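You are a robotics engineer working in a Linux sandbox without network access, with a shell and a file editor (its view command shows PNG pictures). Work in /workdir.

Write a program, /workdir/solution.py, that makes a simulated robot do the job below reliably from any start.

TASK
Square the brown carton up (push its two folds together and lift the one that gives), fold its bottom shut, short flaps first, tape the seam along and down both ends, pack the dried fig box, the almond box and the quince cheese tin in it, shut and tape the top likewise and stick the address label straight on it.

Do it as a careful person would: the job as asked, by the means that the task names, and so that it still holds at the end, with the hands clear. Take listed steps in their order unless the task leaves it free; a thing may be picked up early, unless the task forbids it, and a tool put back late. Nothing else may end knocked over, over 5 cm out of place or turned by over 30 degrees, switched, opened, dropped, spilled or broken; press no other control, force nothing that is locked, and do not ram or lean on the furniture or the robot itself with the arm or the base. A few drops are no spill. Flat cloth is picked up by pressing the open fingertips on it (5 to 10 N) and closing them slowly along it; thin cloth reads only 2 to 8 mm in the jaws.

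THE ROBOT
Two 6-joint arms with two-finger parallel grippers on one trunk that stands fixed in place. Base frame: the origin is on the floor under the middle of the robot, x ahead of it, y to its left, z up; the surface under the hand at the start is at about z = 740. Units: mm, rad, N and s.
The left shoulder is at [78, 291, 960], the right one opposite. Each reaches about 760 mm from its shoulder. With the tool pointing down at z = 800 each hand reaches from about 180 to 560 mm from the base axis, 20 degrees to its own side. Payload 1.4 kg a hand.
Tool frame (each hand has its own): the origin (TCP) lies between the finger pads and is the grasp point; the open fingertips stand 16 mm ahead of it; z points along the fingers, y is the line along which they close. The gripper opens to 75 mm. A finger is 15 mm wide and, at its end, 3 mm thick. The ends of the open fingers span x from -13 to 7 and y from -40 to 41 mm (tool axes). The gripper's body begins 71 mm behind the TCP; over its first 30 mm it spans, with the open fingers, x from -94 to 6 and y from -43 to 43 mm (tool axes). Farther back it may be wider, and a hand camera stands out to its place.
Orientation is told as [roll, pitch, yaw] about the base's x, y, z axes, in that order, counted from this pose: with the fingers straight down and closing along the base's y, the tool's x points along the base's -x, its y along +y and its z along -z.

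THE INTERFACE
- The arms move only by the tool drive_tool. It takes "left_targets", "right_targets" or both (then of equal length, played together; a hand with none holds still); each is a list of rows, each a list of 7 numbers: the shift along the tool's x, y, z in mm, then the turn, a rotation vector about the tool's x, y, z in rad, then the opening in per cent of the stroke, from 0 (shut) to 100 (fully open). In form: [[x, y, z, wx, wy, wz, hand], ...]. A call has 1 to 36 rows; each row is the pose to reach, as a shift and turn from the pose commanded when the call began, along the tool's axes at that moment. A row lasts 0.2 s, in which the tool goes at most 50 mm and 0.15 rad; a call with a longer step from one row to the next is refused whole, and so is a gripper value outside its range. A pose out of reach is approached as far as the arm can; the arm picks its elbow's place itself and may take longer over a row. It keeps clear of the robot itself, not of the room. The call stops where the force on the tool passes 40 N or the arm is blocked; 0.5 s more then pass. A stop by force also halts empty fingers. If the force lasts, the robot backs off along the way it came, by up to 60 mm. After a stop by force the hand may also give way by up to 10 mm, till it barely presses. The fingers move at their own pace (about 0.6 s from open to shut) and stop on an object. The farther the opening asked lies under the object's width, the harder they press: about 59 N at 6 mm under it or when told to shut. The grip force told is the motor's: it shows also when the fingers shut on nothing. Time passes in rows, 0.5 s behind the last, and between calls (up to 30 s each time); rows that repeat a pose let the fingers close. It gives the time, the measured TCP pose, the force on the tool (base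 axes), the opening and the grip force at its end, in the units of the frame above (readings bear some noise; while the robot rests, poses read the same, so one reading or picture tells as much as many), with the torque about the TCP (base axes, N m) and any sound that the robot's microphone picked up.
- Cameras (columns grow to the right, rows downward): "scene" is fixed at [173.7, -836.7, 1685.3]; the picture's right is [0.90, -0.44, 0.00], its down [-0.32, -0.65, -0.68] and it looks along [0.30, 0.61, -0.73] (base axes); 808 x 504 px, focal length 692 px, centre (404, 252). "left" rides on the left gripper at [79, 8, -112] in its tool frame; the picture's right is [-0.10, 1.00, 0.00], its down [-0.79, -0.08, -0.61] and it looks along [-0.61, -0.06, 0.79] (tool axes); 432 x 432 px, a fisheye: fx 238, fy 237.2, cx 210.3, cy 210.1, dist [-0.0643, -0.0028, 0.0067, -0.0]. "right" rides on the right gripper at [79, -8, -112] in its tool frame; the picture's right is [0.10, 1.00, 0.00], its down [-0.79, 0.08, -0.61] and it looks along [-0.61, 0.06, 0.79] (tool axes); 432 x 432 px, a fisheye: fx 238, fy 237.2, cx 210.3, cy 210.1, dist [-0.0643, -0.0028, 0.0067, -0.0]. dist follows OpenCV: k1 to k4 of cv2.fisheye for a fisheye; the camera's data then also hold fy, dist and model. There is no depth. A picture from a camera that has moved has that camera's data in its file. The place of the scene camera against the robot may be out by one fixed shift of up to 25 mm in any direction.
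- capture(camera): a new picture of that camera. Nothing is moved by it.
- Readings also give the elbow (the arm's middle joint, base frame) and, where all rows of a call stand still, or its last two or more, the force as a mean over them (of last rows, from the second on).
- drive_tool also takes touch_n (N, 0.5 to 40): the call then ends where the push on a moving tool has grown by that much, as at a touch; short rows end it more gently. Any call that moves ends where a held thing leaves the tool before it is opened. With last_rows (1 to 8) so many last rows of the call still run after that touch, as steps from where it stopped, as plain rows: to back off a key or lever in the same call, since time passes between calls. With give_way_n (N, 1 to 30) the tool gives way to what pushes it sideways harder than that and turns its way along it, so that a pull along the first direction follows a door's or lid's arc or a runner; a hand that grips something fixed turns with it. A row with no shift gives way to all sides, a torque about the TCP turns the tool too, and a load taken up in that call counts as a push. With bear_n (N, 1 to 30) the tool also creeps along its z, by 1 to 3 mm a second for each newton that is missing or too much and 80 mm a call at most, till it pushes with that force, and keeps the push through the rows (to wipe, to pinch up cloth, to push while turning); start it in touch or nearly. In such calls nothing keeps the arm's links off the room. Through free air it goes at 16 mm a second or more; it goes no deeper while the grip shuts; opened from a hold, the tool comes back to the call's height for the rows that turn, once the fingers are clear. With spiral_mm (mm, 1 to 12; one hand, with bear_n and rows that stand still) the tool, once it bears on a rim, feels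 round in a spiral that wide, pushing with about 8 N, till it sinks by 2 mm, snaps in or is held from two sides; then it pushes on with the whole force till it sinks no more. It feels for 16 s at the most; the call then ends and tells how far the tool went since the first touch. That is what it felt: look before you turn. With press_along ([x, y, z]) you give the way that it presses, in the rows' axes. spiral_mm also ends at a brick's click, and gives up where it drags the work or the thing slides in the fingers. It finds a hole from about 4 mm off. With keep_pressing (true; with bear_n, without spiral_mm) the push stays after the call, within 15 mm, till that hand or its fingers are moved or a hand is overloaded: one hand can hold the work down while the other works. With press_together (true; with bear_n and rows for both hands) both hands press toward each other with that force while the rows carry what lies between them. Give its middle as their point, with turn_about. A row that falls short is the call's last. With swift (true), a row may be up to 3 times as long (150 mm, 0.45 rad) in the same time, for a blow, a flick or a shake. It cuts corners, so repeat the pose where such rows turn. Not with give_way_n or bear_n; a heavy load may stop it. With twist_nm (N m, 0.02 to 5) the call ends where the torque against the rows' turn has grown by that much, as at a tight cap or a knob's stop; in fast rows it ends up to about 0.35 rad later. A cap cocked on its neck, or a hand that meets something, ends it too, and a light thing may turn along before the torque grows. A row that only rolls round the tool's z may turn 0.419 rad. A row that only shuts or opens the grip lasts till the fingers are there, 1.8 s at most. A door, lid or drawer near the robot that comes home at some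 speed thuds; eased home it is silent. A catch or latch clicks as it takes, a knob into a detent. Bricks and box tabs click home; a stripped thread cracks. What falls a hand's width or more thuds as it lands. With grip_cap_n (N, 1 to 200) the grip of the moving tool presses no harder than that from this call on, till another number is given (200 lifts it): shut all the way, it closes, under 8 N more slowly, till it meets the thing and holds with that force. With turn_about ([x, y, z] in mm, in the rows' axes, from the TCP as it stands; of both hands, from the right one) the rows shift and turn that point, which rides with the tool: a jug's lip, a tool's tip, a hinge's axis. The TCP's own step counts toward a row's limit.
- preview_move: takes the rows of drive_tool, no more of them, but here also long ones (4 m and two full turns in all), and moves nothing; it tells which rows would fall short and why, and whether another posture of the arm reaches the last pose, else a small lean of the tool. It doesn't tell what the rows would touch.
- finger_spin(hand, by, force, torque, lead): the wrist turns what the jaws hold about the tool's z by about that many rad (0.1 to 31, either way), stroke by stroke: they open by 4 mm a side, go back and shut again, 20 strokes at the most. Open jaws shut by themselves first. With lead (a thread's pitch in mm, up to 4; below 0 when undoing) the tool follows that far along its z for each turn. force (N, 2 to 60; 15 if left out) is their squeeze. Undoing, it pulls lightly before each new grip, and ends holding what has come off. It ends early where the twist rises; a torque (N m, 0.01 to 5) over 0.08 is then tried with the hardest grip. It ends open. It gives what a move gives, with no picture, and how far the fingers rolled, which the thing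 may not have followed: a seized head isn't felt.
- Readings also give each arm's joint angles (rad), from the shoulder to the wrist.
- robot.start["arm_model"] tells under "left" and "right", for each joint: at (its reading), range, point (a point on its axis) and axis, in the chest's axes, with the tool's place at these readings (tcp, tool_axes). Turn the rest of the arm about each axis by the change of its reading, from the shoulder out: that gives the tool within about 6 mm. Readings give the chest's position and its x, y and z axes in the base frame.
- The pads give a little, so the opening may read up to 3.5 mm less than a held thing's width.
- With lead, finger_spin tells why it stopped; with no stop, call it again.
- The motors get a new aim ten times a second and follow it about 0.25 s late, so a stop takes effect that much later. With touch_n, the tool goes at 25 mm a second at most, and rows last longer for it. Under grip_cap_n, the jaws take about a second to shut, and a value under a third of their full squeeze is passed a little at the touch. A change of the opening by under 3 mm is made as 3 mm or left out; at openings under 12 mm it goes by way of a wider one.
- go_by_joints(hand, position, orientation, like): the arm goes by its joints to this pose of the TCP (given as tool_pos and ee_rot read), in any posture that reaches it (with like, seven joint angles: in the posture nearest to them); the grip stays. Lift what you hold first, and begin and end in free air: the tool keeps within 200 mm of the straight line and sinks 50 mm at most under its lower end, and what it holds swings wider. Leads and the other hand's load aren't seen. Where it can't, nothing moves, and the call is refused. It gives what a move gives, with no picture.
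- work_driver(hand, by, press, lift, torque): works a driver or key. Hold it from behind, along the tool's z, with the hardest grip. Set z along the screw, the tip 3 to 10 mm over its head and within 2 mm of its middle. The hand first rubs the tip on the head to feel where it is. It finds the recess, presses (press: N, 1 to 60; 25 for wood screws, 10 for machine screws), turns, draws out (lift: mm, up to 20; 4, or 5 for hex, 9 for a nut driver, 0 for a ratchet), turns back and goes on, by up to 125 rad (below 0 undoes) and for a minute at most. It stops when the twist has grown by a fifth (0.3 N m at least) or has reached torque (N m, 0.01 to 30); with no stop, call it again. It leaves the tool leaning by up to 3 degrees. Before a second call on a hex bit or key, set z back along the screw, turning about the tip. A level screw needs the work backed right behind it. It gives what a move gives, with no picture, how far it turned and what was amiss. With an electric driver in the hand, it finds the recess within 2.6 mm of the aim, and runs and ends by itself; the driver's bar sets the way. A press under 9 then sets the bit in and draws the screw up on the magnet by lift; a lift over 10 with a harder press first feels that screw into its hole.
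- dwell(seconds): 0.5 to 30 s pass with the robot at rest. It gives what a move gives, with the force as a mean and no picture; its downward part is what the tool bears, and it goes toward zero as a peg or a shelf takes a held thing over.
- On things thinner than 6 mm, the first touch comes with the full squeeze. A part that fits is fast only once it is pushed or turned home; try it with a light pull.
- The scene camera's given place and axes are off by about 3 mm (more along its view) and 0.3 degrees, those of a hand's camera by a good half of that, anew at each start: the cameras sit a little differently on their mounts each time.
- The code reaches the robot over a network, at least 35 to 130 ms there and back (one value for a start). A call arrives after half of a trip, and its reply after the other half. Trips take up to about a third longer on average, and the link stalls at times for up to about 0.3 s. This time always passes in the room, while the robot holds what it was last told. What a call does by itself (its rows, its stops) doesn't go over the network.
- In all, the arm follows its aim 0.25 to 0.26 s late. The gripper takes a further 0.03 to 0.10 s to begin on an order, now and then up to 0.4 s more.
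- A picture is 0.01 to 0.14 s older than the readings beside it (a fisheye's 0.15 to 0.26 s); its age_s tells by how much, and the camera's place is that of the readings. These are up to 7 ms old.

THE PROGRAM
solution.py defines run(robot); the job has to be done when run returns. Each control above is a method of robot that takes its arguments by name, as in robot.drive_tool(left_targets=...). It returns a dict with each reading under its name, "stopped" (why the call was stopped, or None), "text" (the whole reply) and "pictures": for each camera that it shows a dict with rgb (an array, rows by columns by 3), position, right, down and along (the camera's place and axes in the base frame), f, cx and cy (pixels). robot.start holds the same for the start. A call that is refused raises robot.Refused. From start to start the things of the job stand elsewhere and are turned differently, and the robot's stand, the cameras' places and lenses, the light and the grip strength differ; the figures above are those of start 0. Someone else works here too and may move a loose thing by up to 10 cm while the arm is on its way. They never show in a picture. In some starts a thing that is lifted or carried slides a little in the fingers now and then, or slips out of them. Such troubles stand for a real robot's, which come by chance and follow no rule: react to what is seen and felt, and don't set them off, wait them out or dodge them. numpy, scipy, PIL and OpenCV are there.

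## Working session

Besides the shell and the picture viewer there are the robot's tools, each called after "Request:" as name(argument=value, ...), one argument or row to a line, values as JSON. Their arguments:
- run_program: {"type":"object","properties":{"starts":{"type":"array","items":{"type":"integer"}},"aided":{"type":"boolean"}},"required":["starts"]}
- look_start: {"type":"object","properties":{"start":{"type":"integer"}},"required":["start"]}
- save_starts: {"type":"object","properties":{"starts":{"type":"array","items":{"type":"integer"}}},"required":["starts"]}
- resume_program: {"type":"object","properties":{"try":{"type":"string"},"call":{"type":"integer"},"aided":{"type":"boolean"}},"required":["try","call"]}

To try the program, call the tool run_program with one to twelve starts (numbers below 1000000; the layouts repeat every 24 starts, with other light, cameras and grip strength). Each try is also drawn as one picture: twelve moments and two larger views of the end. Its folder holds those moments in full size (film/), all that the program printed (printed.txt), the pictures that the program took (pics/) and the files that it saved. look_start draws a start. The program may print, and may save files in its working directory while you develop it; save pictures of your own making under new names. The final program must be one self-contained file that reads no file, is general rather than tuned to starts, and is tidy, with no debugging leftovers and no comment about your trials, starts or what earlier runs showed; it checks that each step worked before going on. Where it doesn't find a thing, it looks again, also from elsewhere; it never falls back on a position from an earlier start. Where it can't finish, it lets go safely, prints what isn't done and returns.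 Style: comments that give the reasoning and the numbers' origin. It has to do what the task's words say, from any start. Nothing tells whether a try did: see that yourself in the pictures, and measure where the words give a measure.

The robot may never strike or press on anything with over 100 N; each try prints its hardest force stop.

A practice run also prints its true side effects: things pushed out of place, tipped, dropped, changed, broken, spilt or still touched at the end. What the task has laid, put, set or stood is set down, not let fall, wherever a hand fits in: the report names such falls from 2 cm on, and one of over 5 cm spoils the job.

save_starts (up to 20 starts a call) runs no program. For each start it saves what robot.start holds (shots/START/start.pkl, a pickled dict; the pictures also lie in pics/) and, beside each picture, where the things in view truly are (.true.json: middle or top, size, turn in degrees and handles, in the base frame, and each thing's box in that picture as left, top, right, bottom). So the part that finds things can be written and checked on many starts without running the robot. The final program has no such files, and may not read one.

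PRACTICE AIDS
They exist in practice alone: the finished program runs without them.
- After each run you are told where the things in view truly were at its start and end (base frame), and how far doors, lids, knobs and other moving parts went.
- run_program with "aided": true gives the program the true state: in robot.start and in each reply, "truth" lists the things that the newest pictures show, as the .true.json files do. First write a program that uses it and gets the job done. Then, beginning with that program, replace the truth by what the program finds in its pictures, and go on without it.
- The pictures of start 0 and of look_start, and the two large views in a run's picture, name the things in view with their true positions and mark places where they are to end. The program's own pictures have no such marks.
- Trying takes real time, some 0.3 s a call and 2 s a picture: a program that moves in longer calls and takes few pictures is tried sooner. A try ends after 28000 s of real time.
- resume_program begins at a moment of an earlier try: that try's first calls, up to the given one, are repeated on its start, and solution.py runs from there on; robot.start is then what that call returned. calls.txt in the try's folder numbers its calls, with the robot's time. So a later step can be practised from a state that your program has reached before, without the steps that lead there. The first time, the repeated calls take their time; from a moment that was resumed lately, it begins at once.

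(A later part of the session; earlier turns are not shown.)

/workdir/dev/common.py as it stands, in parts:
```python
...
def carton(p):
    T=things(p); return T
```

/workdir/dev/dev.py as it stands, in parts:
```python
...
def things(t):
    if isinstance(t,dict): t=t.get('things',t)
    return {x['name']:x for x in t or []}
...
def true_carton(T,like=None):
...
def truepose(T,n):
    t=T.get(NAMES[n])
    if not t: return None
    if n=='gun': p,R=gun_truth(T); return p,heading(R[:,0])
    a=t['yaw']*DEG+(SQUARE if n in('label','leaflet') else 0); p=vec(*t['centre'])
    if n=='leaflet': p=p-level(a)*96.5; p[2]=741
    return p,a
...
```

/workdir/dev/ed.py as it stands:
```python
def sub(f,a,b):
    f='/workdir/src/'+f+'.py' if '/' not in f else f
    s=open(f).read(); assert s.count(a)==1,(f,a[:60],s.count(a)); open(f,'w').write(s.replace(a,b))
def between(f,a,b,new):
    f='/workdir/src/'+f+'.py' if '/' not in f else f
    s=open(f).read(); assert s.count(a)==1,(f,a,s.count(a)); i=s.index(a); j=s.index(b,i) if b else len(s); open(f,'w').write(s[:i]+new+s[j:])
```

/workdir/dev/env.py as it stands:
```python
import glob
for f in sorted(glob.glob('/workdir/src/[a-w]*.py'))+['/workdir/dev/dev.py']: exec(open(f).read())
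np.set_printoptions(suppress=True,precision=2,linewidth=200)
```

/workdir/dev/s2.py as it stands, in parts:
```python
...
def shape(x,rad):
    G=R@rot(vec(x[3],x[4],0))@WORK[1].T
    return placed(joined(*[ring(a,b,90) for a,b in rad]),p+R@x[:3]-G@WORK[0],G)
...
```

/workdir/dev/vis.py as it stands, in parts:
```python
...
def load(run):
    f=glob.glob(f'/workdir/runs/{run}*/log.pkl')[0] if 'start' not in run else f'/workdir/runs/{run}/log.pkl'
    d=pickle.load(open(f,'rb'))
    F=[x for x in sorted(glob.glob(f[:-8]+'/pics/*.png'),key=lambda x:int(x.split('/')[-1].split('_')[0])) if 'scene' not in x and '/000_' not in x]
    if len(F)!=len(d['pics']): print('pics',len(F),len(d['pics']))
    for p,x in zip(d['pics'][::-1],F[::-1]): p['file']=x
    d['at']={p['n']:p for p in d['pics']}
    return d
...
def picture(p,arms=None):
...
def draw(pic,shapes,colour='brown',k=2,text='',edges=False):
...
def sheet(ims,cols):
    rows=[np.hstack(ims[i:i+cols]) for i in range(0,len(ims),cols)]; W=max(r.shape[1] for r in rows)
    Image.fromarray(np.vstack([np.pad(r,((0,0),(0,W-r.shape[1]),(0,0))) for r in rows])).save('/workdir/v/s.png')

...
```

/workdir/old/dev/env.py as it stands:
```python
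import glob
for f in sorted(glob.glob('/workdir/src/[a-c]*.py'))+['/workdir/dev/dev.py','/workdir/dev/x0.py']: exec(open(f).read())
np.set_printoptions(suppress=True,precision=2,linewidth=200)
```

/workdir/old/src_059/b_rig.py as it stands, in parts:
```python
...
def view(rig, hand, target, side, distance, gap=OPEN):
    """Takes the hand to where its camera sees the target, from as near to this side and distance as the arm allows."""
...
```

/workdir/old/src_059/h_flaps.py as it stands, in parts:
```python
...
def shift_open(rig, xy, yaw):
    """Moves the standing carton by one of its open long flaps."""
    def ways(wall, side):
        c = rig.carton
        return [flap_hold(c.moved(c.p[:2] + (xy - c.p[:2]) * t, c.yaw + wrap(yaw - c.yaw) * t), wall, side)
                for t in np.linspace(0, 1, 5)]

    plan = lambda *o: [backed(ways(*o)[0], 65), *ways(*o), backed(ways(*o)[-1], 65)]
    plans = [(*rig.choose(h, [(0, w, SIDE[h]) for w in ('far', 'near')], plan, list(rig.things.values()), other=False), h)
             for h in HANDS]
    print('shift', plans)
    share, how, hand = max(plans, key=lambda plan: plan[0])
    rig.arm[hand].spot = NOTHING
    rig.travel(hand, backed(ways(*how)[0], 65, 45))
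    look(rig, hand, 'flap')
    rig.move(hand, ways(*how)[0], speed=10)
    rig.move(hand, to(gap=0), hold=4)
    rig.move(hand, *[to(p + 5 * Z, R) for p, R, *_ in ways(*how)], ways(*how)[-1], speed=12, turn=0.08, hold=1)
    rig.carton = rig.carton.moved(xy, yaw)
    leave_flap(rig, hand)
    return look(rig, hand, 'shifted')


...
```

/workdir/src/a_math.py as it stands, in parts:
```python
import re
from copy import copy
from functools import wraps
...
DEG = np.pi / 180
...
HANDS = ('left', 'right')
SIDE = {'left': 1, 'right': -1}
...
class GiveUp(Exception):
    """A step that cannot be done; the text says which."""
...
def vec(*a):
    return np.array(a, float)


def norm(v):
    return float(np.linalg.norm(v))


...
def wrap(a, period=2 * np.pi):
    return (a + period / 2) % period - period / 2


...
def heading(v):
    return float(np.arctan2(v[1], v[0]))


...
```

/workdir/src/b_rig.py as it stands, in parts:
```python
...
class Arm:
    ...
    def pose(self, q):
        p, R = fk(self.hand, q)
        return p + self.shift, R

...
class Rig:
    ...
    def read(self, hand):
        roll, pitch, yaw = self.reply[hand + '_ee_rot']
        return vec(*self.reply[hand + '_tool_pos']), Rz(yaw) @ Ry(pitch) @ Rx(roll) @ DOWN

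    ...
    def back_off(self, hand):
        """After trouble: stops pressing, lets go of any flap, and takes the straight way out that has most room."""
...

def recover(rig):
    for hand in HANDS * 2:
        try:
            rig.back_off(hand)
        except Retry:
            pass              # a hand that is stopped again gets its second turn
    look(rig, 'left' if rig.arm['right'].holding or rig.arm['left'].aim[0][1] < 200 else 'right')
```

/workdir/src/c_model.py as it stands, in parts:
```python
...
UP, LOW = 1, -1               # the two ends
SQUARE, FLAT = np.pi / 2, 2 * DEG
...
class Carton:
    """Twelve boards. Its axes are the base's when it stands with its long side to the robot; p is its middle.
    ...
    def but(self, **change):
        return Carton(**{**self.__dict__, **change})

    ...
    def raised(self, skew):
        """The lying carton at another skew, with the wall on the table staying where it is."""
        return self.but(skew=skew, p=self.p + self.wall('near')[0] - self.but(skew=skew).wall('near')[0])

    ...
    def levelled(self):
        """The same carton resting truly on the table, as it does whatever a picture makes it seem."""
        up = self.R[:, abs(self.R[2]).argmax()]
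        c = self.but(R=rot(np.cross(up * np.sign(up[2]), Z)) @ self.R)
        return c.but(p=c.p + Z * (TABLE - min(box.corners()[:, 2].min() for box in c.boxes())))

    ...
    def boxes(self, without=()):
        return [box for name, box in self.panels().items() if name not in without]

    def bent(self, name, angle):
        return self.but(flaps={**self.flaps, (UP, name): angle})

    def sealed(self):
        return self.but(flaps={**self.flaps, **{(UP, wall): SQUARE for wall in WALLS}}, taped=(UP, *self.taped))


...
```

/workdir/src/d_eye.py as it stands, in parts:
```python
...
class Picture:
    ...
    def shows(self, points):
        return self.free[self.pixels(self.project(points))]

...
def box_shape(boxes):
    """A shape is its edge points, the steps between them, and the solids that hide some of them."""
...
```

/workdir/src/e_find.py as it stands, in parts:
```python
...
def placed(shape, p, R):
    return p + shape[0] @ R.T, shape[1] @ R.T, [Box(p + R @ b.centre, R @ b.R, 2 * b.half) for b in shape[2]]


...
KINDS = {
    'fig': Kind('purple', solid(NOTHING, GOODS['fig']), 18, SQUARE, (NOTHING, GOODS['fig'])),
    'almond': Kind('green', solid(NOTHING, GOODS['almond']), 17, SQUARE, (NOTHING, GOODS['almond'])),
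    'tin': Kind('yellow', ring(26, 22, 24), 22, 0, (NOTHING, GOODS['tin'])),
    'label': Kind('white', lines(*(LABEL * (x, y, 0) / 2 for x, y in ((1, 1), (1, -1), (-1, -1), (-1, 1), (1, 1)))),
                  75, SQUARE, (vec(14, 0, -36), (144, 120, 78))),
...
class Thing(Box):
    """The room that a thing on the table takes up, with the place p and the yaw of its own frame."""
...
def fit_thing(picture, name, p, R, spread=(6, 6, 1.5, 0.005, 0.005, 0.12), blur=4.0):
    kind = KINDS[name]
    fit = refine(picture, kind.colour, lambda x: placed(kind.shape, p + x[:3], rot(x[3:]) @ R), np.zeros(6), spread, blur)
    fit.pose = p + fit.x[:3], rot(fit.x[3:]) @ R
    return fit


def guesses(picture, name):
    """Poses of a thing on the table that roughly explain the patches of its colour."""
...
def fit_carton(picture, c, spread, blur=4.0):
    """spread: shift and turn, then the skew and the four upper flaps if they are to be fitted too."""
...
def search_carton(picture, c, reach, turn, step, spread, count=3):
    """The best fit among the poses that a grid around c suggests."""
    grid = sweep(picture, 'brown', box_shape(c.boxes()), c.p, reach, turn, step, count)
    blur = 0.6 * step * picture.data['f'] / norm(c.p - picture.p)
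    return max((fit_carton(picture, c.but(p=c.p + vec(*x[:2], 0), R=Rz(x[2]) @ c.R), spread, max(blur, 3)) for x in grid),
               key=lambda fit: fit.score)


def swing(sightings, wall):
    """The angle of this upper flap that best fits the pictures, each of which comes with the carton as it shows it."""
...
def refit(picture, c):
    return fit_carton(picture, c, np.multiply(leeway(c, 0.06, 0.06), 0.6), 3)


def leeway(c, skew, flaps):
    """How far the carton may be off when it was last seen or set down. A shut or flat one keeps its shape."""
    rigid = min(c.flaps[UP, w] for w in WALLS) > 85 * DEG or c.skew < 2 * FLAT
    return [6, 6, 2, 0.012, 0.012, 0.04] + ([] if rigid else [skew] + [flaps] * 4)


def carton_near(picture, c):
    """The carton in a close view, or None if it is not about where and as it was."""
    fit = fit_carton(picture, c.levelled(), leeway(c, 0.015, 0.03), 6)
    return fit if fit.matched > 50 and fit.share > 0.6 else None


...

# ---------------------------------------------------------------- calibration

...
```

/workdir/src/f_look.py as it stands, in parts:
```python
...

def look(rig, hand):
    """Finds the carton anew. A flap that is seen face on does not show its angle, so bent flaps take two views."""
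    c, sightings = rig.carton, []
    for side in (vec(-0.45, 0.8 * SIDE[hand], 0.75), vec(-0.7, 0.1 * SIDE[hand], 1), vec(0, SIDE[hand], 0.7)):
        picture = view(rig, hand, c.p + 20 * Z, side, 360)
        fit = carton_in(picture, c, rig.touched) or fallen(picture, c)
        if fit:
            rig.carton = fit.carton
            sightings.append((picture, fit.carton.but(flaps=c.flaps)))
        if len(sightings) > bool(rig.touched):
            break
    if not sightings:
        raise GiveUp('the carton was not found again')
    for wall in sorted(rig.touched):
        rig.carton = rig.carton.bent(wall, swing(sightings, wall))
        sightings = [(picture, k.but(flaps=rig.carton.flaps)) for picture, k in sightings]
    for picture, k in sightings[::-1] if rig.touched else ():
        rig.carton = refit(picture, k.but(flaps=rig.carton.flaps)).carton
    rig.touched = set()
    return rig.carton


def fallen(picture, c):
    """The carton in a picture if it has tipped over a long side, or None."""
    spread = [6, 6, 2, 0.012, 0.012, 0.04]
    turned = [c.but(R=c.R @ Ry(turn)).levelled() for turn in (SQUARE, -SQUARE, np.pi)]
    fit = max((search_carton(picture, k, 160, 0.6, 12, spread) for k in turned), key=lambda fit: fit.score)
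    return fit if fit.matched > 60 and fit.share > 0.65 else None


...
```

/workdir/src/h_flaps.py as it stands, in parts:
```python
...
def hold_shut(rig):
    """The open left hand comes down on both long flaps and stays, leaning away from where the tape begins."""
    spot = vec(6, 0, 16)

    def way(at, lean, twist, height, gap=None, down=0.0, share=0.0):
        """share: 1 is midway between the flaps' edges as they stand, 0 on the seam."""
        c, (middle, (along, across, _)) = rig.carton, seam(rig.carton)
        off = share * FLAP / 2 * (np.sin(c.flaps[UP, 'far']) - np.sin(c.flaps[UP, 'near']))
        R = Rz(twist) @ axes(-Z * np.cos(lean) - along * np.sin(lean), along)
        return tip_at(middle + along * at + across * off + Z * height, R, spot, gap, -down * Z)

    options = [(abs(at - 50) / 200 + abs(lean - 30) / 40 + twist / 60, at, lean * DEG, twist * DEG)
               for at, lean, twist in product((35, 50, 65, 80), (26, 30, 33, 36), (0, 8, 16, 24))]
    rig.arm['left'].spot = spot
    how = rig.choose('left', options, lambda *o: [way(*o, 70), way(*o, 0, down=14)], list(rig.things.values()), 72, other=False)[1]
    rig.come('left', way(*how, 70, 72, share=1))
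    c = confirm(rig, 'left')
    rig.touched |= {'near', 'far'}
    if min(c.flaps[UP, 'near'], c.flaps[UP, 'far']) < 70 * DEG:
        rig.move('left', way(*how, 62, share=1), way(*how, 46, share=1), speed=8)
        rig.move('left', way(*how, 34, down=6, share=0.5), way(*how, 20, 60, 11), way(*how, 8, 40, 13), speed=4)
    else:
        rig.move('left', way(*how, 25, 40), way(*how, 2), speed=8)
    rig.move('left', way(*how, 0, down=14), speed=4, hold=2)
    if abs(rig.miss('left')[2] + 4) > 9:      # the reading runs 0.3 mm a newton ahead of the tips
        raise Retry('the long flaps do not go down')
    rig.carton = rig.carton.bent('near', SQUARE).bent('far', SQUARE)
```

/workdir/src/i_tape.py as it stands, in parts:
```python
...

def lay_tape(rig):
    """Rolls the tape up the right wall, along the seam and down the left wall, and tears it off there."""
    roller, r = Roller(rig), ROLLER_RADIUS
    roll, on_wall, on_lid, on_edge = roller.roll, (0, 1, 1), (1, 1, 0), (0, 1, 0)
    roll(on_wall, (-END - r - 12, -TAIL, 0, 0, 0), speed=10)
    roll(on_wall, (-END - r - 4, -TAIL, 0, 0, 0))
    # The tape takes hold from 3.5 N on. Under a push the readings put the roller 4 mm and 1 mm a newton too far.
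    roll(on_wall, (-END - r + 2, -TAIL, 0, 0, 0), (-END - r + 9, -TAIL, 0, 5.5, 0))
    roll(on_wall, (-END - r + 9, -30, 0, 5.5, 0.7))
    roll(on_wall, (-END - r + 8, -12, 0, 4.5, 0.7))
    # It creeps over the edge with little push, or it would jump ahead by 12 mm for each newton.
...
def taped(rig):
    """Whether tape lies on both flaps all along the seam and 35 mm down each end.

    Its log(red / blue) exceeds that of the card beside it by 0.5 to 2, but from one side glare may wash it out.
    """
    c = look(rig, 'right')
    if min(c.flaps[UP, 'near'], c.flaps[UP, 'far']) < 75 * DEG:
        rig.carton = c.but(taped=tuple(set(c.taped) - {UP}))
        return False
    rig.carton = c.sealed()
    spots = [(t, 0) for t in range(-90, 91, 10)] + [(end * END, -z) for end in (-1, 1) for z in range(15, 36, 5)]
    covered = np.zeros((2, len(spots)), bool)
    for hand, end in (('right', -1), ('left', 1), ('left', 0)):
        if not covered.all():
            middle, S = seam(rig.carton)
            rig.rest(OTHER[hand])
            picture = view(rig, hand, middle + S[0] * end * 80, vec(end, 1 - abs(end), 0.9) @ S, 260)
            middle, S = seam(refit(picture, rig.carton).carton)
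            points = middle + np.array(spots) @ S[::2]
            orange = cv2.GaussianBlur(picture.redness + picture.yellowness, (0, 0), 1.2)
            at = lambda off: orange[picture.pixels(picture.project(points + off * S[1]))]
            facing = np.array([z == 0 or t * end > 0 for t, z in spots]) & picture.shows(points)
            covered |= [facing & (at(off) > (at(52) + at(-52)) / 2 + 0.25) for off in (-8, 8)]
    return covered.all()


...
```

```bash
cd /workdir && export OMP_NUM_THREADS=1 && cat > /tmp/s.py <<'E'
exec(open('/workdir/dev/vis.py').read())
np.set_printoptions(precision=1,suppress=True,linewidth=200)
ims=[]
for run in ('063_start0','063_start7','064_start1','064_start7','064_start4'):
    d=load(run)
    for p in d['pics']:
        if not p['prior']: continue
        pr=Carton(**p['prior']); T=things(p['truth']); t=true_carton(T,pr)
        if t is None or pr.R[2,2]<.7: continue
        kn=true_carton.known
        if min(pr.flaps[UP,'near'],pr.flaps[UP,'far'])<30*DEG: continue
        if p['arm']['holding']: continue
        pic=picture(p)
        if not pic.shows(t.p[None]+Z*57)[0]: continue
        base=pr.but(p=pr.p*1,taped=())
        base=base.bent('left',SQUARE).bent('right',SQUARE)
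        H={'shut':base.sealed(),'53':base.bent('near',53*DEG).bent('far',53*DEG),'42':base.bent('near',46*DEG).bent('far',38*DEG)}
        s=f"{run[:3]}_{run[-1]} #{p['n']}{p['cam'][0]} d{norm(pic.p-t.p):.0f} true {t.flaps[UP,'near']/DEG:.0f} {t.flaps[UP,'far']/DEG:.0f} off {norm(pr.p-t.p):.0f}:"
        F={}
        for k,c in H.items():
            f=F[k]=fit_carton(pic,c.levelled(),leeway(c,.03,.06),6); s+=f' | {k} m{f.matched:.0f} s{f.share:.2f} {f.score:.0f}'
        b=max(F,key=lambda k:F[k].score); print(s,'=>',b,np.round(F[b].carton.p-t.p),round((F[b].carton.yaw-t.yaw)/DEG,1))
        if t.flaps[UP,'near']>80*DEG: ims.append(draw(pic,[box_shape(F['shut'].carton.boxes())],k=1,text=s[:10]))
print(len(ims)); sheet(ims[:12],4)
E
python3 /tmp/s.py
```

```text
063_0 #230r d368 true 46 37 off 5: | shut m111 s0.45 38 | 53 m166 s0.56 76 | 42 m207 s0.69 117 => 42 [ 4. -0. -1.] -0.3
063_0 #241l d262 true 46 37 off 3: | shut m70 s0.38 15 | 53 m114 s0.48 42 | 42 m147 s0.62 76 => 42 [ 4. -1. -1.] 0.0
063_0 #298l d360 true 90 90 off 6: | shut m175 s0.75 105 | 53 m111 s0.44 35 | 42 m108 s0.42 30 => shut [ 3. -2. -1.] -0.2
063_0 #303r d348 true 90 90 off 6: | shut m135 s0.64 71 | 53 m131 s0.44 42 | 42 m109 s0.38 23 => shut [ 3. -0. -1.] -0.3
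063_7 #211r d371 true 46 38 off 2: | shut m105 s0.45 35 | 53 m161 s0.56 75 | 42 m189 s0.64 101 => 42 [-4.  2. -2.] -0.0
063_7 #222l d263 true 46 38 off 5: | shut m93 s0.54 42 | 53 m125 s0.56 58 | 42 m145 s0.62 75 => 42 [-3. -0. -2.] 0.2
063_7 #284l d361 true 90 90 off 5: | shut m187 s0.79 116 | 53 m127 s0.50 51 | 42 m116 s0.45 38 => shut [-4.  0. -1.] 0.4
063_7 #289r d351 true 90 90 off 5: | shut m154 s0.71 89 | 53 m118 s0.48 44 | 42 m117 s0.45 38 => shut [-6.  2. -2.] 0.1
064_1 #274r d376 true 46 38 off 16: | shut m116 s0.47 42 | 53 m196 s0.69 110 | 42 m224 s0.74 134 => 42 [-18.   3.  -2.] 0.0
064_1 #279r d382 true 46 38 off 19: | shut m87 s0.51 36 | 53 m172 s0.79 107 | 42 m203 s0.85 132 => 42 [-16.   3.  -1.] -0.4
064_1 #292l d266 true 46 38 off 19: | shut m75 s0.42 21 | 53 m107 s0.47 39 | 42 m135 s0.59 66 => 42 [-15.  -3.  -1.] 0.2
064_1 #296l d378 true 46 38 off 19: | shut m69 s0.36 12 | 53 m110 s0.43 34 | 42 m157 s0.57 75 => 42 [-18.   0.  -1.] -0.4
064_1 #349l d376 true 90 90 off 17: | shut m139 s0.70 80 | 53 m131 s0.47 47 | 42 m123 s0.43 37 => shut [-17.  -1.  -2.] 0.3
064_1 #354l d384 true 90 90 off 17: | shut m128 s0.75 77 | 53 m155 s0.69 87 | 42 m143 s0.60 72 => 53 [-16.   1.   1.] 0.8
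064_1 #359l d377 true 90 90 off 16: | shut m129 s0.65 69 | 53 m96 s0.33 9 | 42 m92 s0.32 5 => shut [-19.  -0.  -2.] 0.2
064_1 #370r d376 true 90 90 off 16: | shut m175 s0.71 101 | 53 m157 s0.54 71 | 42 m144 s0.48 54 => shut [-20.   3.  -2.] 0.9
064_1 #377r d375 true 90 90 off 19: | shut m157 s0.64 83 | 53 m141 s0.48 53 | 42 m128 s0.42 37 => shut [-19.   3.  -2.] 0.4
064_1 #385r d375 true 90 90 off 19: | shut m176 s0.72 103 | 53 m154 s0.53 66 | 42 m141 s0.47 51 => shut [-20.   3.  -3.] 0.4
064_1 #389r d653 true 90 76 off 20: | shut m44 s0.61 23 | 53 m49 s0.59 24 | 42 m51 s0.60 26 => 42 [-19.   2.  -2.] 0.2
064_1 #411l d257 true 90 90 off 20: | shut m120 s0.65 65 | 53 m94 s0.44 30 | 42 m56 s0.26 -10 => shut [-15.  -2.   1.] 0.2
064_1 #415l d376 true 90 90 off 20: | shut m127 s0.67 70 | 53 m128 s0.48 49 | 42 m120 s0.44 37 => shut [-17.  -1.  -2.] 0.3
064_1 #420l d382 true 90 90 off 20: | shut m127 s0.73 75 | 53 m156 s0.69 88 | 42 m164 s0.68 92 => 42 [-16.   1.   0.] 0.7
064_1 #464l d391 true 90 90 off 29: | shut m44 s0.24 -11 | 53 m55 s0.22 -21 | 42 m48 s0.18 -33 => shut [-19.  21.  -1.] 1.8
064_1 #468l d387 true 90 90 off 29: | shut m89 s0.48 34 | 53 m120 s0.51 50 | 42 m113 s0.46 39 => 53 [-17.  22.   1.] 0.5
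064_1 #472l d388 true 90 90 off 15: | shut m116 s0.62 60 | 53 m102 s0.37 19 | 42 m93 s0.35 14 => shut [-17.  -1.  -1.] 0.1
064_1 #478l d258 true 90 90 off 15: | shut m114 s0.65 61 | 53 m89 s0.43 27 | 42 m66 s0.27 -8 => shut [-16.  -5.   2.] -0.3
064_1 #482l d371 true 90 90 off 15: | shut m130 s0.69 73 | 53 m115 s0.45 38 | 42 m121 s0.44 38 => shut [-16.  -1.  -1.] 0.4
064_1 #487l d382 true 90 90 off 15: | shut m127 s0.74 75 | 53 m155 s0.67 85 | 42 m141 s0.59 70 => 53 [-16.   1.   1.] 0.7
064_1 #523l d379 true 90 90 off 18: | shut m112 s0.73 66 | 53 m91 s0.37 17 | 42 m99 s0.36 16 => shut [-15.  -0.  -1.] 0.2
064_1 #527l d384 true 90 90 off 18: | shut m151 s0.82 95 | 53 m171 s0.71 99 | 42 m159 s0.64 85 => 53 [-15.  -2.   1.] 0.2
064_1 #531l d376 true 90 90 off 15: | shut m96 s0.69 54 | 53 m76 s0.34 9 | 42 m99 s0.42 28 => shut [-16.  -2.  -1.] 0.1
064_1 #537l d259 true 90 90 off 15: | shut m126 s0.69 71 | 53 m104 s0.48 39 | 42 m94 s0.36 17 => shut [-14.  -4.   2.] -0.0
064_1 #541l d373 true 90 90 off 15: | shut m129 s0.68 72 | 53 m124 s0.47 44 | 42 m113 s0.41 30 => shut [-16.  -2.  -1.] 0.2
064_1 #546l d381 true 90 90 off 15: | shut m128 s0.73 76 | 53 m158 s0.68 88 | 42 m143 s0.60 72 => 53 [-15.   1.   1.] 0.5
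064_1 #584l d381 true 90 90 off 31: | shut m63 s0.44 20 | 53 m35 s0.15 -37 | 42 m43 s0.16 -37 => shut [-30.  -1.  -0.] 0.3
064_1 #588l d395 true 90 90 off 31: | shut m121 s0.69 69 | 53 m161 s0.70 92 | 42 m160 s0.68 89 => 53 [-15.  -1.  -1.] 0.2
064_1 #592l d381 true 90 90 off 15: | shut m81 s0.70 46 | 53 m81 s0.39 19 | 42 m93 s0.44 29 => shut [-16.  -2.  -1.] -0.1
064_7 #238r d370 true 46 38 off 3: | shut m104 s0.43 32 | 53 m168 s0.58 81 | 42 m191 s0.65 103 => 42 [-4.  2. -1.] -0.4
064_7 #243r d376 true 46 38 off 5: | shut m96 s0.56 45 | 53 m167 s0.77 102 | 42 m207 s0.88 136 => 42 [-1.  2.  1.] -0.6
064_7 #256l d266 true 46 38 off 5: | shut m92 s0.54 41 | 53 m140 s0.63 73 | 42 m158 s0.68 89 => 42 [-4. -1. -2.] 0.2
064_7 #295l d368 true 90 90 off 13: | shut m26 s0.29 -1 | 53 m25 s0.15 -24 | 42 m44 s0.24 -12 => shut [ 7. -3. -1.] 4.8
064_4 #294r d379 true 46 38 off 19: | shut m103 s0.42 29 | 53 m163 s0.56 76 | 42 m192 s0.63 101 => 42 [-20.  -7.  -2.] -0.6
064_4 #299r d386 true 46 38 off 22: | shut m102 s0.58 50 | 53 m173 s0.78 107 | 42 m203 s0.84 131 => 42 [-16.  -6.   0.] -1.1
064_4 #317l d260 true 46 38 off 21: | shut m75 s0.43 23 | 53 m111 s0.48 42 | 42 m146 s0.60 73 => 42 [-16. -10.  -3.] -0.7
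064_4 #321l d374 true 46 38 off 22: | shut m85 s0.45 28 | 53 m135 s0.54 59 | 42 m182 s0.68 101 => 42 [-15.  -9.  -2.] -0.6
064_4 #341l d387 true 53 53 off 18: | shut m85 s0.50 34 | 53 m152 s0.65 82 | 42 m131 s0.52 55 => 53 [-15.  -8.  -0.] -0.3
064_4 #346l d420 true 53 53 off 17: | shut m95 s0.58 46 | 53 m181 s0.84 116 | 42 m146 s0.62 75 => 53 [-14.  -6.   1.] -0.0
064_4 #353l d382 true 53 53 off 17: | shut m90 s0.54 40 | 53 m142 s0.61 72 | 42 m128 s0.51 52 => 53 [-14.  -9.  -1.] -0.0
064_4 #358l d382 true 53 53 off 17: | shut m90 s0.55 41 | 53 m148 s0.64 78 | 42 m129 s0.51 53 => 53 [-15. -10.  -1.] -0.3
064_4 #364l d264 true 53 53 off 18: | shut m77 s0.46 26 | 53 m153 s0.62 79 | 42 m73 s0.30 1 => 53 [-16. -12.  -1.] -0.8
064_4 #368l d378 true 53 53 off 18: | shut m87 s0.52 37 | 53 m154 s0.66 84 | 42 m127 s0.50 50 => 53 [-14.  -9.  -0.] -0.3
064_4 #380l d399 true 53 53 off 22: | shut m77 s0.57 36 | 53 m138 s0.69 78 | 42 m119 s0.53 52 => 53 [-14.  -8.  -1.] -0.2
064_4 #385l d450 true 53 53 off 16: | shut m77 s0.59 38 | 53 m140 s0.77 86 | 42 m128 s0.64 68 => 53 [-13.  -7.   1.] -0.2
064_4 #392l d400 true 53 53 off 16: | shut m82 s0.61 42 | 53 m140 s0.70 79 | 42 m128 s0.57 61 => 53 [-13.  -8.  -1.] -0.1
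30
```

View /workdir/v/s.png

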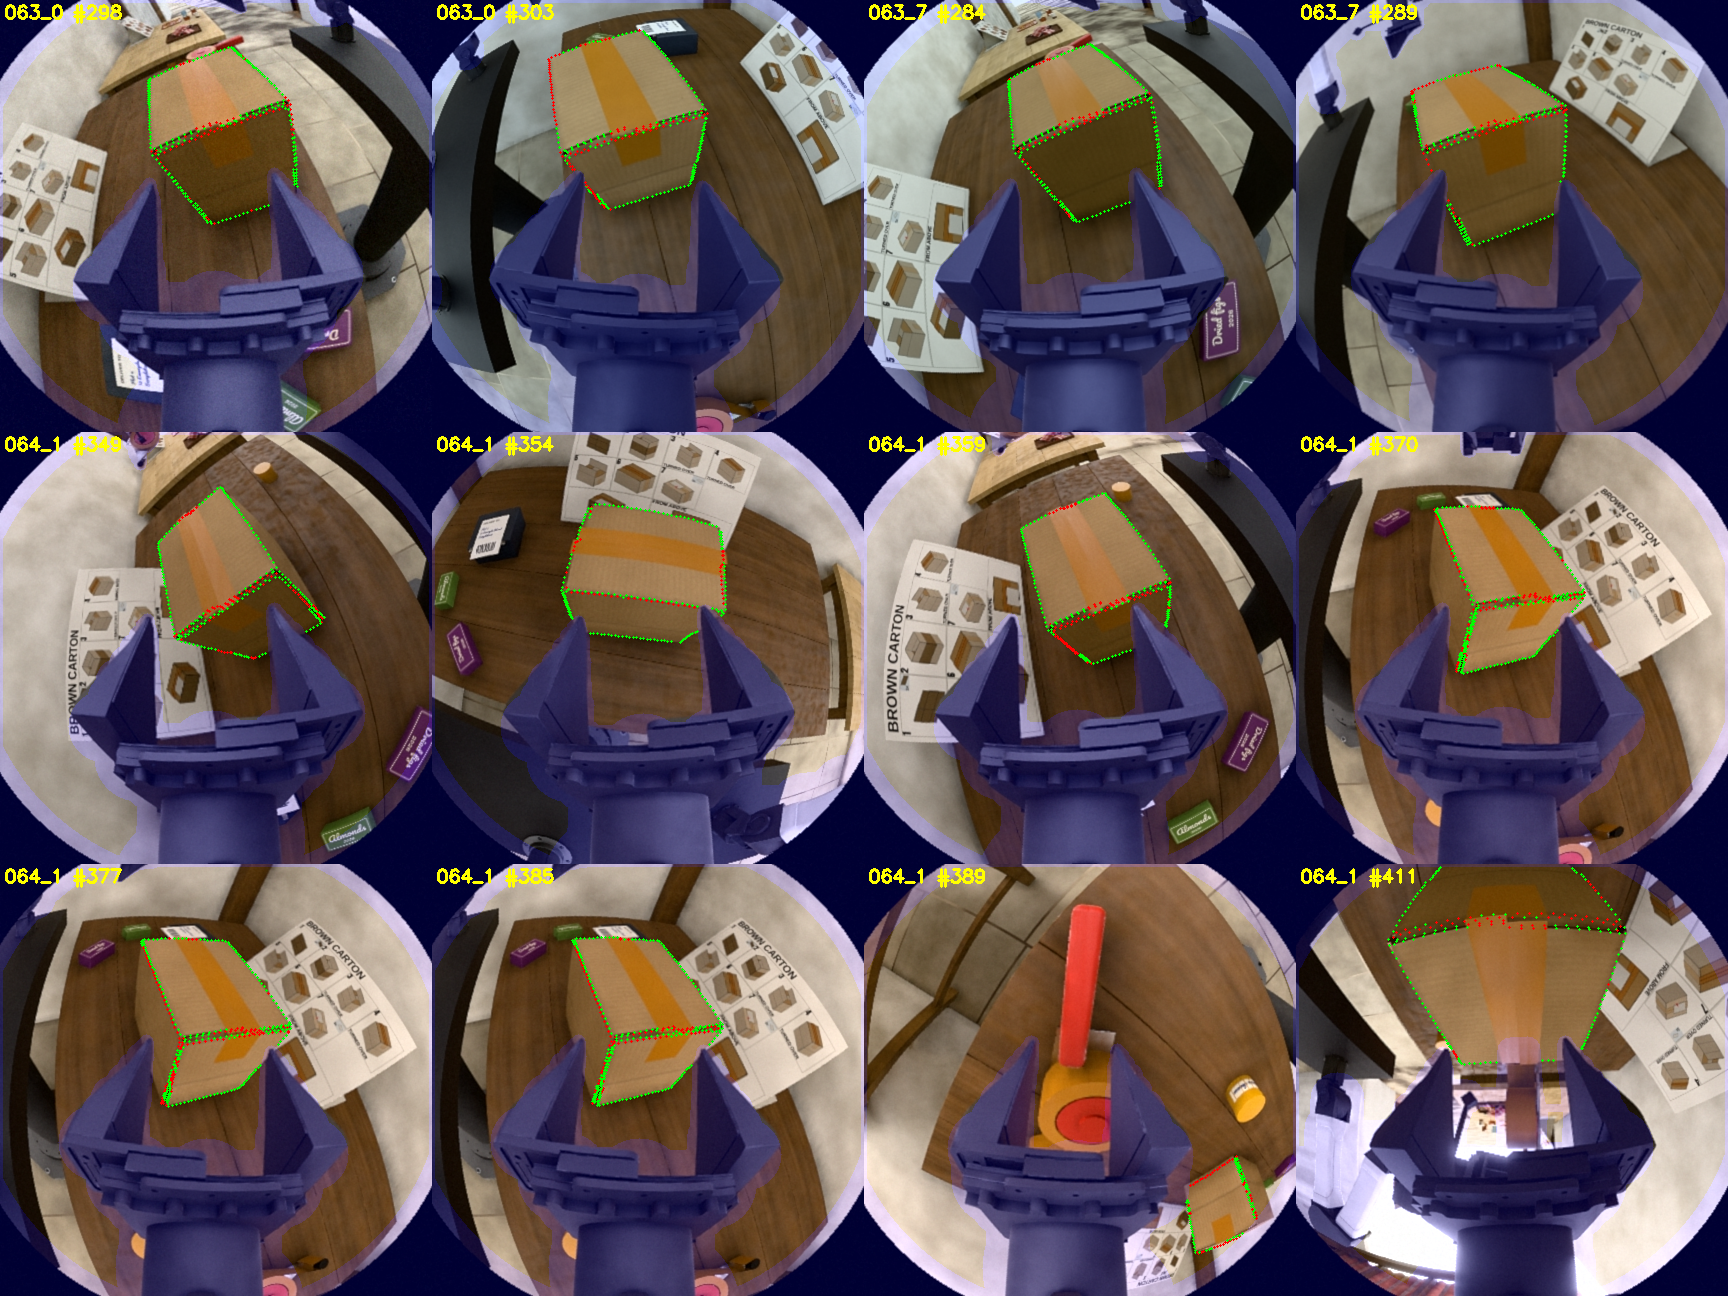

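```bash
cd /workdir && export OMP_NUM_THREADS=1 && cat > /tmp/e.py <<'E'
exec(open('dev/ed.py').read())
between('e_find','def carton_near(','# ---------------------------------------------------------------- calibration','''def best_fit(picture, shapes, give, reach, turn, step):
    """The best fit of these shapes. If that is poor, the carton may have been moved, and a grid around it is tried."""
    fit = max((fit_carton(picture, k, leeway(k, *give), 6) for k in shapes), key=lambda fit: fit.score)
    if fit.share < 0.72:
        wide = max((search_carton(picture, k, reach, turn, step, leeway(k, *give)) for k in shapes[:1] + shapes[2::3]),
                   key=lambda fit: fit.score)
        fit = wide if wide.score > 1.15 * max(fit.score, 0) + 5 else fit
    return fit


def carton_near(picture, c):
    """The carton in a close view, or None if it is not about where and as it was."""
    fit = best_fit(picture, [c.levelled()], (0.015, 0.03), 42, 0.15, 7)
    return fit if fit.matched > 50 and fit.share > 0.5 else None


def carton_in(picture, c, flaps=()):
    """The carton in a view of all of it, up to 11 cm from c, or None. The named flaps may stand at any angle."""
    c, shapes = c.levelled(), []
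    if max(c.flaps.values()) < 60 * DEG:      # till a flap is folded in, nothing holds it square
        shapes = ([c.but(skew=skew * DEG) for skew in (72, 84, 96)] if c.R[2, 2] > 0.7 else
                  [c.raised(skew * DEG) for skew in (2, 25, 45, 65, 85)])
    fit = best_fit(picture, [c] + shapes, (0.07, 0.06), 110, 0.6, 10)
    for wall in flaps:
        fit = refit(picture, fit.carton.bent(wall, swing([(picture, fit.carton)], wall)))
    return fit if fit.matched > 60 and fit.share > 0.52 else None


''')
between('f_look','def look(rig, hand):','def fallen(','''def look(rig, hand):
    """Finds the carton anew. A flap that is seen face on does not show its angle, so bent flaps take two views.

    A lid that was pressed shut is either held by tape or has sprung open again; the first view, from an end, tells.
    """
    c, sightings, flaps = rig.carton, [], sorted(rig.touched - {'lid'})
    states = [c.sealed(), c.sprung()] if 'lid' in rig.touched else [c]
    for side in (vec(-0.45, 0.8 * SIDE[hand], 0.75), vec(-0.7, 0.1 * SIDE[hand], 1), vec(0, SIDE[hand], 0.7)):
        picture = view(rig, hand, c.p + 20 * Z, side, 360)
        fits = [fit for fit in (carton_in(picture, k, flaps) for k in states) if fit]
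        fit = max(fits, key=lambda fit: fit.share) if fits else fallen(picture, c)
        if fit:
            rig.carton = fit.carton
            sightings.append((picture, fit.carton.but(flaps=c.flaps)))
        if len(sightings) > bool(flaps):
            break
    if not sightings:
        raise GiveUp('the carton was not found again')
    for wall in flaps:
        rig.carton = rig.carton.bent(wall, swing(sightings, wall))
    for picture, k in sightings[::-1] if flaps else ():
        rig.carton = refit(picture, k.but(flaps=rig.carton.flaps)).carton
    rig.touched = set()
    return rig.carton


''')
sub('c_model',"taped=(UP, *self.taped))\n",'''taped=tuple({UP, *self.taped}))

    def sprung(self):
        """Long flaps that were pressed flat come to rest at 53 degrees."""
        return self.bent('near', 53 * DEG).bent('far', 53 * DEG).but(taped=tuple(set(self.taped) - {UP}))
''')
sub('h_flaps',"rig.touched |= {'near', 'far'}","rig.touched.add('lid')")
between('i_tape',"    c = look(rig, 'right')\n    if min(","    spots = [","""    if UP not in look(rig, 'right').taped:
        return False
""")
sub('i_tape',"    lay_tape(rig)\n    rig.carton = rig.carton.sealed()\n","    lay_tape(rig)\n")
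between('b_rig','def recover(rig):',"    look(rig, 'left' if",'''def recover(rig):
    """Frees both hands and looks at the carton. A hand that is stopped again gets another turn."""
    for _ in range(3):
        for hand in HANDS * 2:
            with suppress(Retry):
                rig.back_off(hand)
        with suppress(Retry):
            return''')
sub('b_rig',"            return    look(rig,","            return look(rig,")
sub('a_math','from copy import copy','from contextlib import suppress\nfrom copy import copy')
E
python3 /tmp/e.py; tail -12 src/b_rig.py; grep -n "gun" runs/064_start4/log.txt | head -30
```

```text
        raise GiveUp(str(last))
    return tries


def recover(rig):
    """Frees both hands and looks at the carton. A hand that is stopped again gets another turn."""
    for _ in range(3):
        for hand in HANDS * 2:
            with suppress(Retry):
                rig.back_off(hand)
        with suppress(Retry):
            return look(rig, 'left' if rig.arm['right'].holding or rig.arm['left'].aim[0][1] < 200 else 'right')
2:   gauge [-19.  -6.  -0.] carton carton@[355 -84] -15 table x>190 y -850..610 fig@[419 219]-65 almond@[348 343]22 tin@[ 276 -310]0 label@[549 260]19 gun@[ 518 -371]-4 leaflet@[674  35]1
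4:park_gun  t=75 #47
6:   choose r 1.00 (gun@[ 418 -586]35)
7:  take right gun ([-95 -28  -6] R) t=75 #47
8:     [#51] gun@[ 515 -375]-3 err [-7.9 -1.1 -0.4] 0.6
9:  put right gun@[ 418 -586]35 t=91 #54
119:  take right gun ([-80 -28  -6] R) t=717 #299
120:     [#304] gun NONE
121:    search right gun [ 418 -586  769] t=731 #304
123:     [#307] gun@[ 423 -583]35 err [-5.3 -2.6 -0.7] -0.4
```

```bash
cd /workdir && export OMP_NUM_THREADS=1 && cat > /tmp/s.py <<'E'
exec(open('/workdir/dev/vis.py').read())
np.set_printoptions(precision=1,suppress=True,linewidth=200)
ims=[]
for run in ('063_start0','063_start7','064_start1','064_start7','064_start4','066_start4'):
    d=load(run)
    for p in d['pics'][14:]:
        if p['cam']!='right' or p['arm']['holding'] or 'gun' not in p['things']: continue
        pic=picture(p); last=Thing('gun',*p['things']['gun'])
        if norm(pic.p-last.p)>330: continue
        t=truepose(things(p['truth']),'gun'); s=f"{run[:3]}_{run[-1]} #{p['n']} d{norm(pic.p-last.p):.0f}"
        k=KINDS['gun']; F=[fit_thing(pic,'gun',*pose,blur=5) for pose in [(vec(*last.p[:2],k.height),last.R)]+guesses(pic,'gun')]
        print(s,' '.join(f"[m{f.matched:.0f} s{f.share:.2f} {np.round(f.pose[0]-t[0])[:2] if t else ''} {wrap(heading(f.pose[1][:,0])-t[1])/DEG if t else 0:.0f}]" for f in F[:4]))
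        f=max(F,key=lambda f:f.score); ims.append(draw(pic,[placed(k.shape,*f.pose)],'red',k=1,text=s[:10]))
print(len(ims),len(k.shape[0])); sheet(ims[:16],4)
E
python3 /tmp/s.py
```

```text
063_0 #51 d249 [m49 s0.87 [ 2. -2.] 0] [m1 s0.02 [-133.  -34.] 163] [m0 s0.00 [-128.  -46.] 170] [m49 s0.87 [ 2. -2.] 0]
063_0 #104 d317 [m0 s0.00 [ 2. -1.] 1]
063_0 #233 d179 [m72 s0.87 [ 2. -2.] 0] [m72 s0.87 [ 2. -2.] 0] [m38 s0.59 [ 3. -2.] 18] [m1 s0.02 [-112.  -85.] 168]
063_0 #311 d266 [m0 s0.00  0]
063_0 #330 d306 [m0 s0.00  0]
063_7 #51 d248 [m42 s0.74 [-9. -0.] 0] [m4 s0.07 [-144.  -24.] 144] [m7 s0.14 [-111.  -35.] 152] [m41 s0.72 [-10.   0.] 0]
063_7 #85 d328 [m0 s0.00 [-8. -1.] 1]
063_7 #88 d309 [m0 s0.00 [-8. -1.] 1]
063_7 #214 d177 [m66 s0.83 [-7. -2.] 0] [m66 s0.83 [-7. -2.] 0] [m33 s1.00 [-7. -2.] -168] [m2 s0.05 [-100. -102.] 161]
063_7 #297 d253 [m0 s0.00  0]
063_7 #316 d291 [m0 s0.00  0]
064_1 #51 d249 [m45 s0.82 [-21.   1.] 0] [m8 s0.12 [-139.  -94.] 165] [m4 s0.08 [-107.  -62.] -16] [m44 s0.80 [-22.   1.] 0]
064_1 #102 d315 [m0 s0.00 [-20.   1.] 2]
064_1 #284 d157 [m54 s0.72 [-19.  -0.] 1] [m44 s0.59 [-18.   1.] 1] [m31 s0.73 [-19.  -0.] -18] [m4 s0.10 [-117. -103.] 161]
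064_1 #374 d156 [m37 s0.49 [-18.  -0.] 0] [m44 s0.58 [-19.  -2.] -1] [m29 s0.66 [-19.  -2.] -19] [m4 s0.09 [-119. -103.] 161]
064_1 #381 d250 [m15 s0.28 [-18.  -1.] -19] [m5 s0.12 [ -97. -106.] 164] [m6 s0.11 [ -97. -107.] -170] [m31 s0.92 [-17.  -0.] -0]
064_1 #389 d251 [m52 s0.93 [-18.  -0.] 0] [m6 s0.10 [-120.  -96.] 155] [m7 s0.11 [-127. -109.] 163] [m52 s0.93 [-18.  -0.] 0]
064_1 #403 d156 [m47 s0.63 [-20.  -1.] -1] [m46 s0.62 [-20.  -1.] -1] [m31 s0.74 [-20.  -1.] -19] [m5 s0.12 [-119. -102.] 161]
064_7 #51 d248 [m40 s0.70 [-9.  1.] 1] [m5 s0.09 [-146.  -24.] 144] [m1 s0.02 [-116.  -28.] -16] [m38 s0.67 [-9.  1.] 1]
064_7 #85 d328 [m0 s0.00 [-9. -1.] 1]
064_7 #88 d282 [m0 s0.00 [-9. -1.] 1]
064_7 #248 d157 [m58 s0.77 [-9. -2.] -0] [m43 s0.57 [-7. -1.] 0] [m30 s0.70 [-9. -2.] -19] [m3 s0.07 [-105. -105.] 160]
064_4 #51 d247 [m42 s0.66 [-26.  -7.] 0] [m4 s0.08 [-132.  -28.] 153] [m5 s0.10 [-133.  -31.] -25] [m41 s0.64 [-26.  -7.] 0]
064_4 #100 d326 [m0 s0.00 [-29. -12.] -0]
064_4 #103 d308 [m0 s0.00 [-29. -12.] -0]
064_4 #304 d156 [m36 s0.50 [-24. -10.] -1] [m32 s0.44 [-23.  -8.] -1] [m18 s0.43 [-24. -10.] -20] [m4 s0.10 [-118. -112.] 160]
064_4 #307 d286 [m55 s0.96 [-24.  -8.] -0] [m54 s0.95 [-24.  -8.] -0] [m38 s0.81 [-24.  -8.] -18] [m4 s0.09 [-92. -80.] 55]
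066_4 #51 d246 [m42 s0.66 [-25.  -8.] 0] [m5 s0.10 [-131.  -28.] 153] [m3 s0.06 [-132.  -32.] -25] [m40 s0.63 [-25.  -8.] 0]
066_4 #65 d153 [m43 s0.58 [-24. -10.] -1] [m33 s0.46 [-22.  -9.] -1] [m26 s0.58 [-24. -10.] -20] [m3 s0.07 [-119. -112.] 160]
066_4 #68 d284 [m54 s0.93 [-24.  -8.] -0] [m53 s0.91 [-24.  -8.] -0] [m37 s0.80 [-24.  -9.] -20] [m4 s0.09 [-90. -83.] 75]
30 136
```

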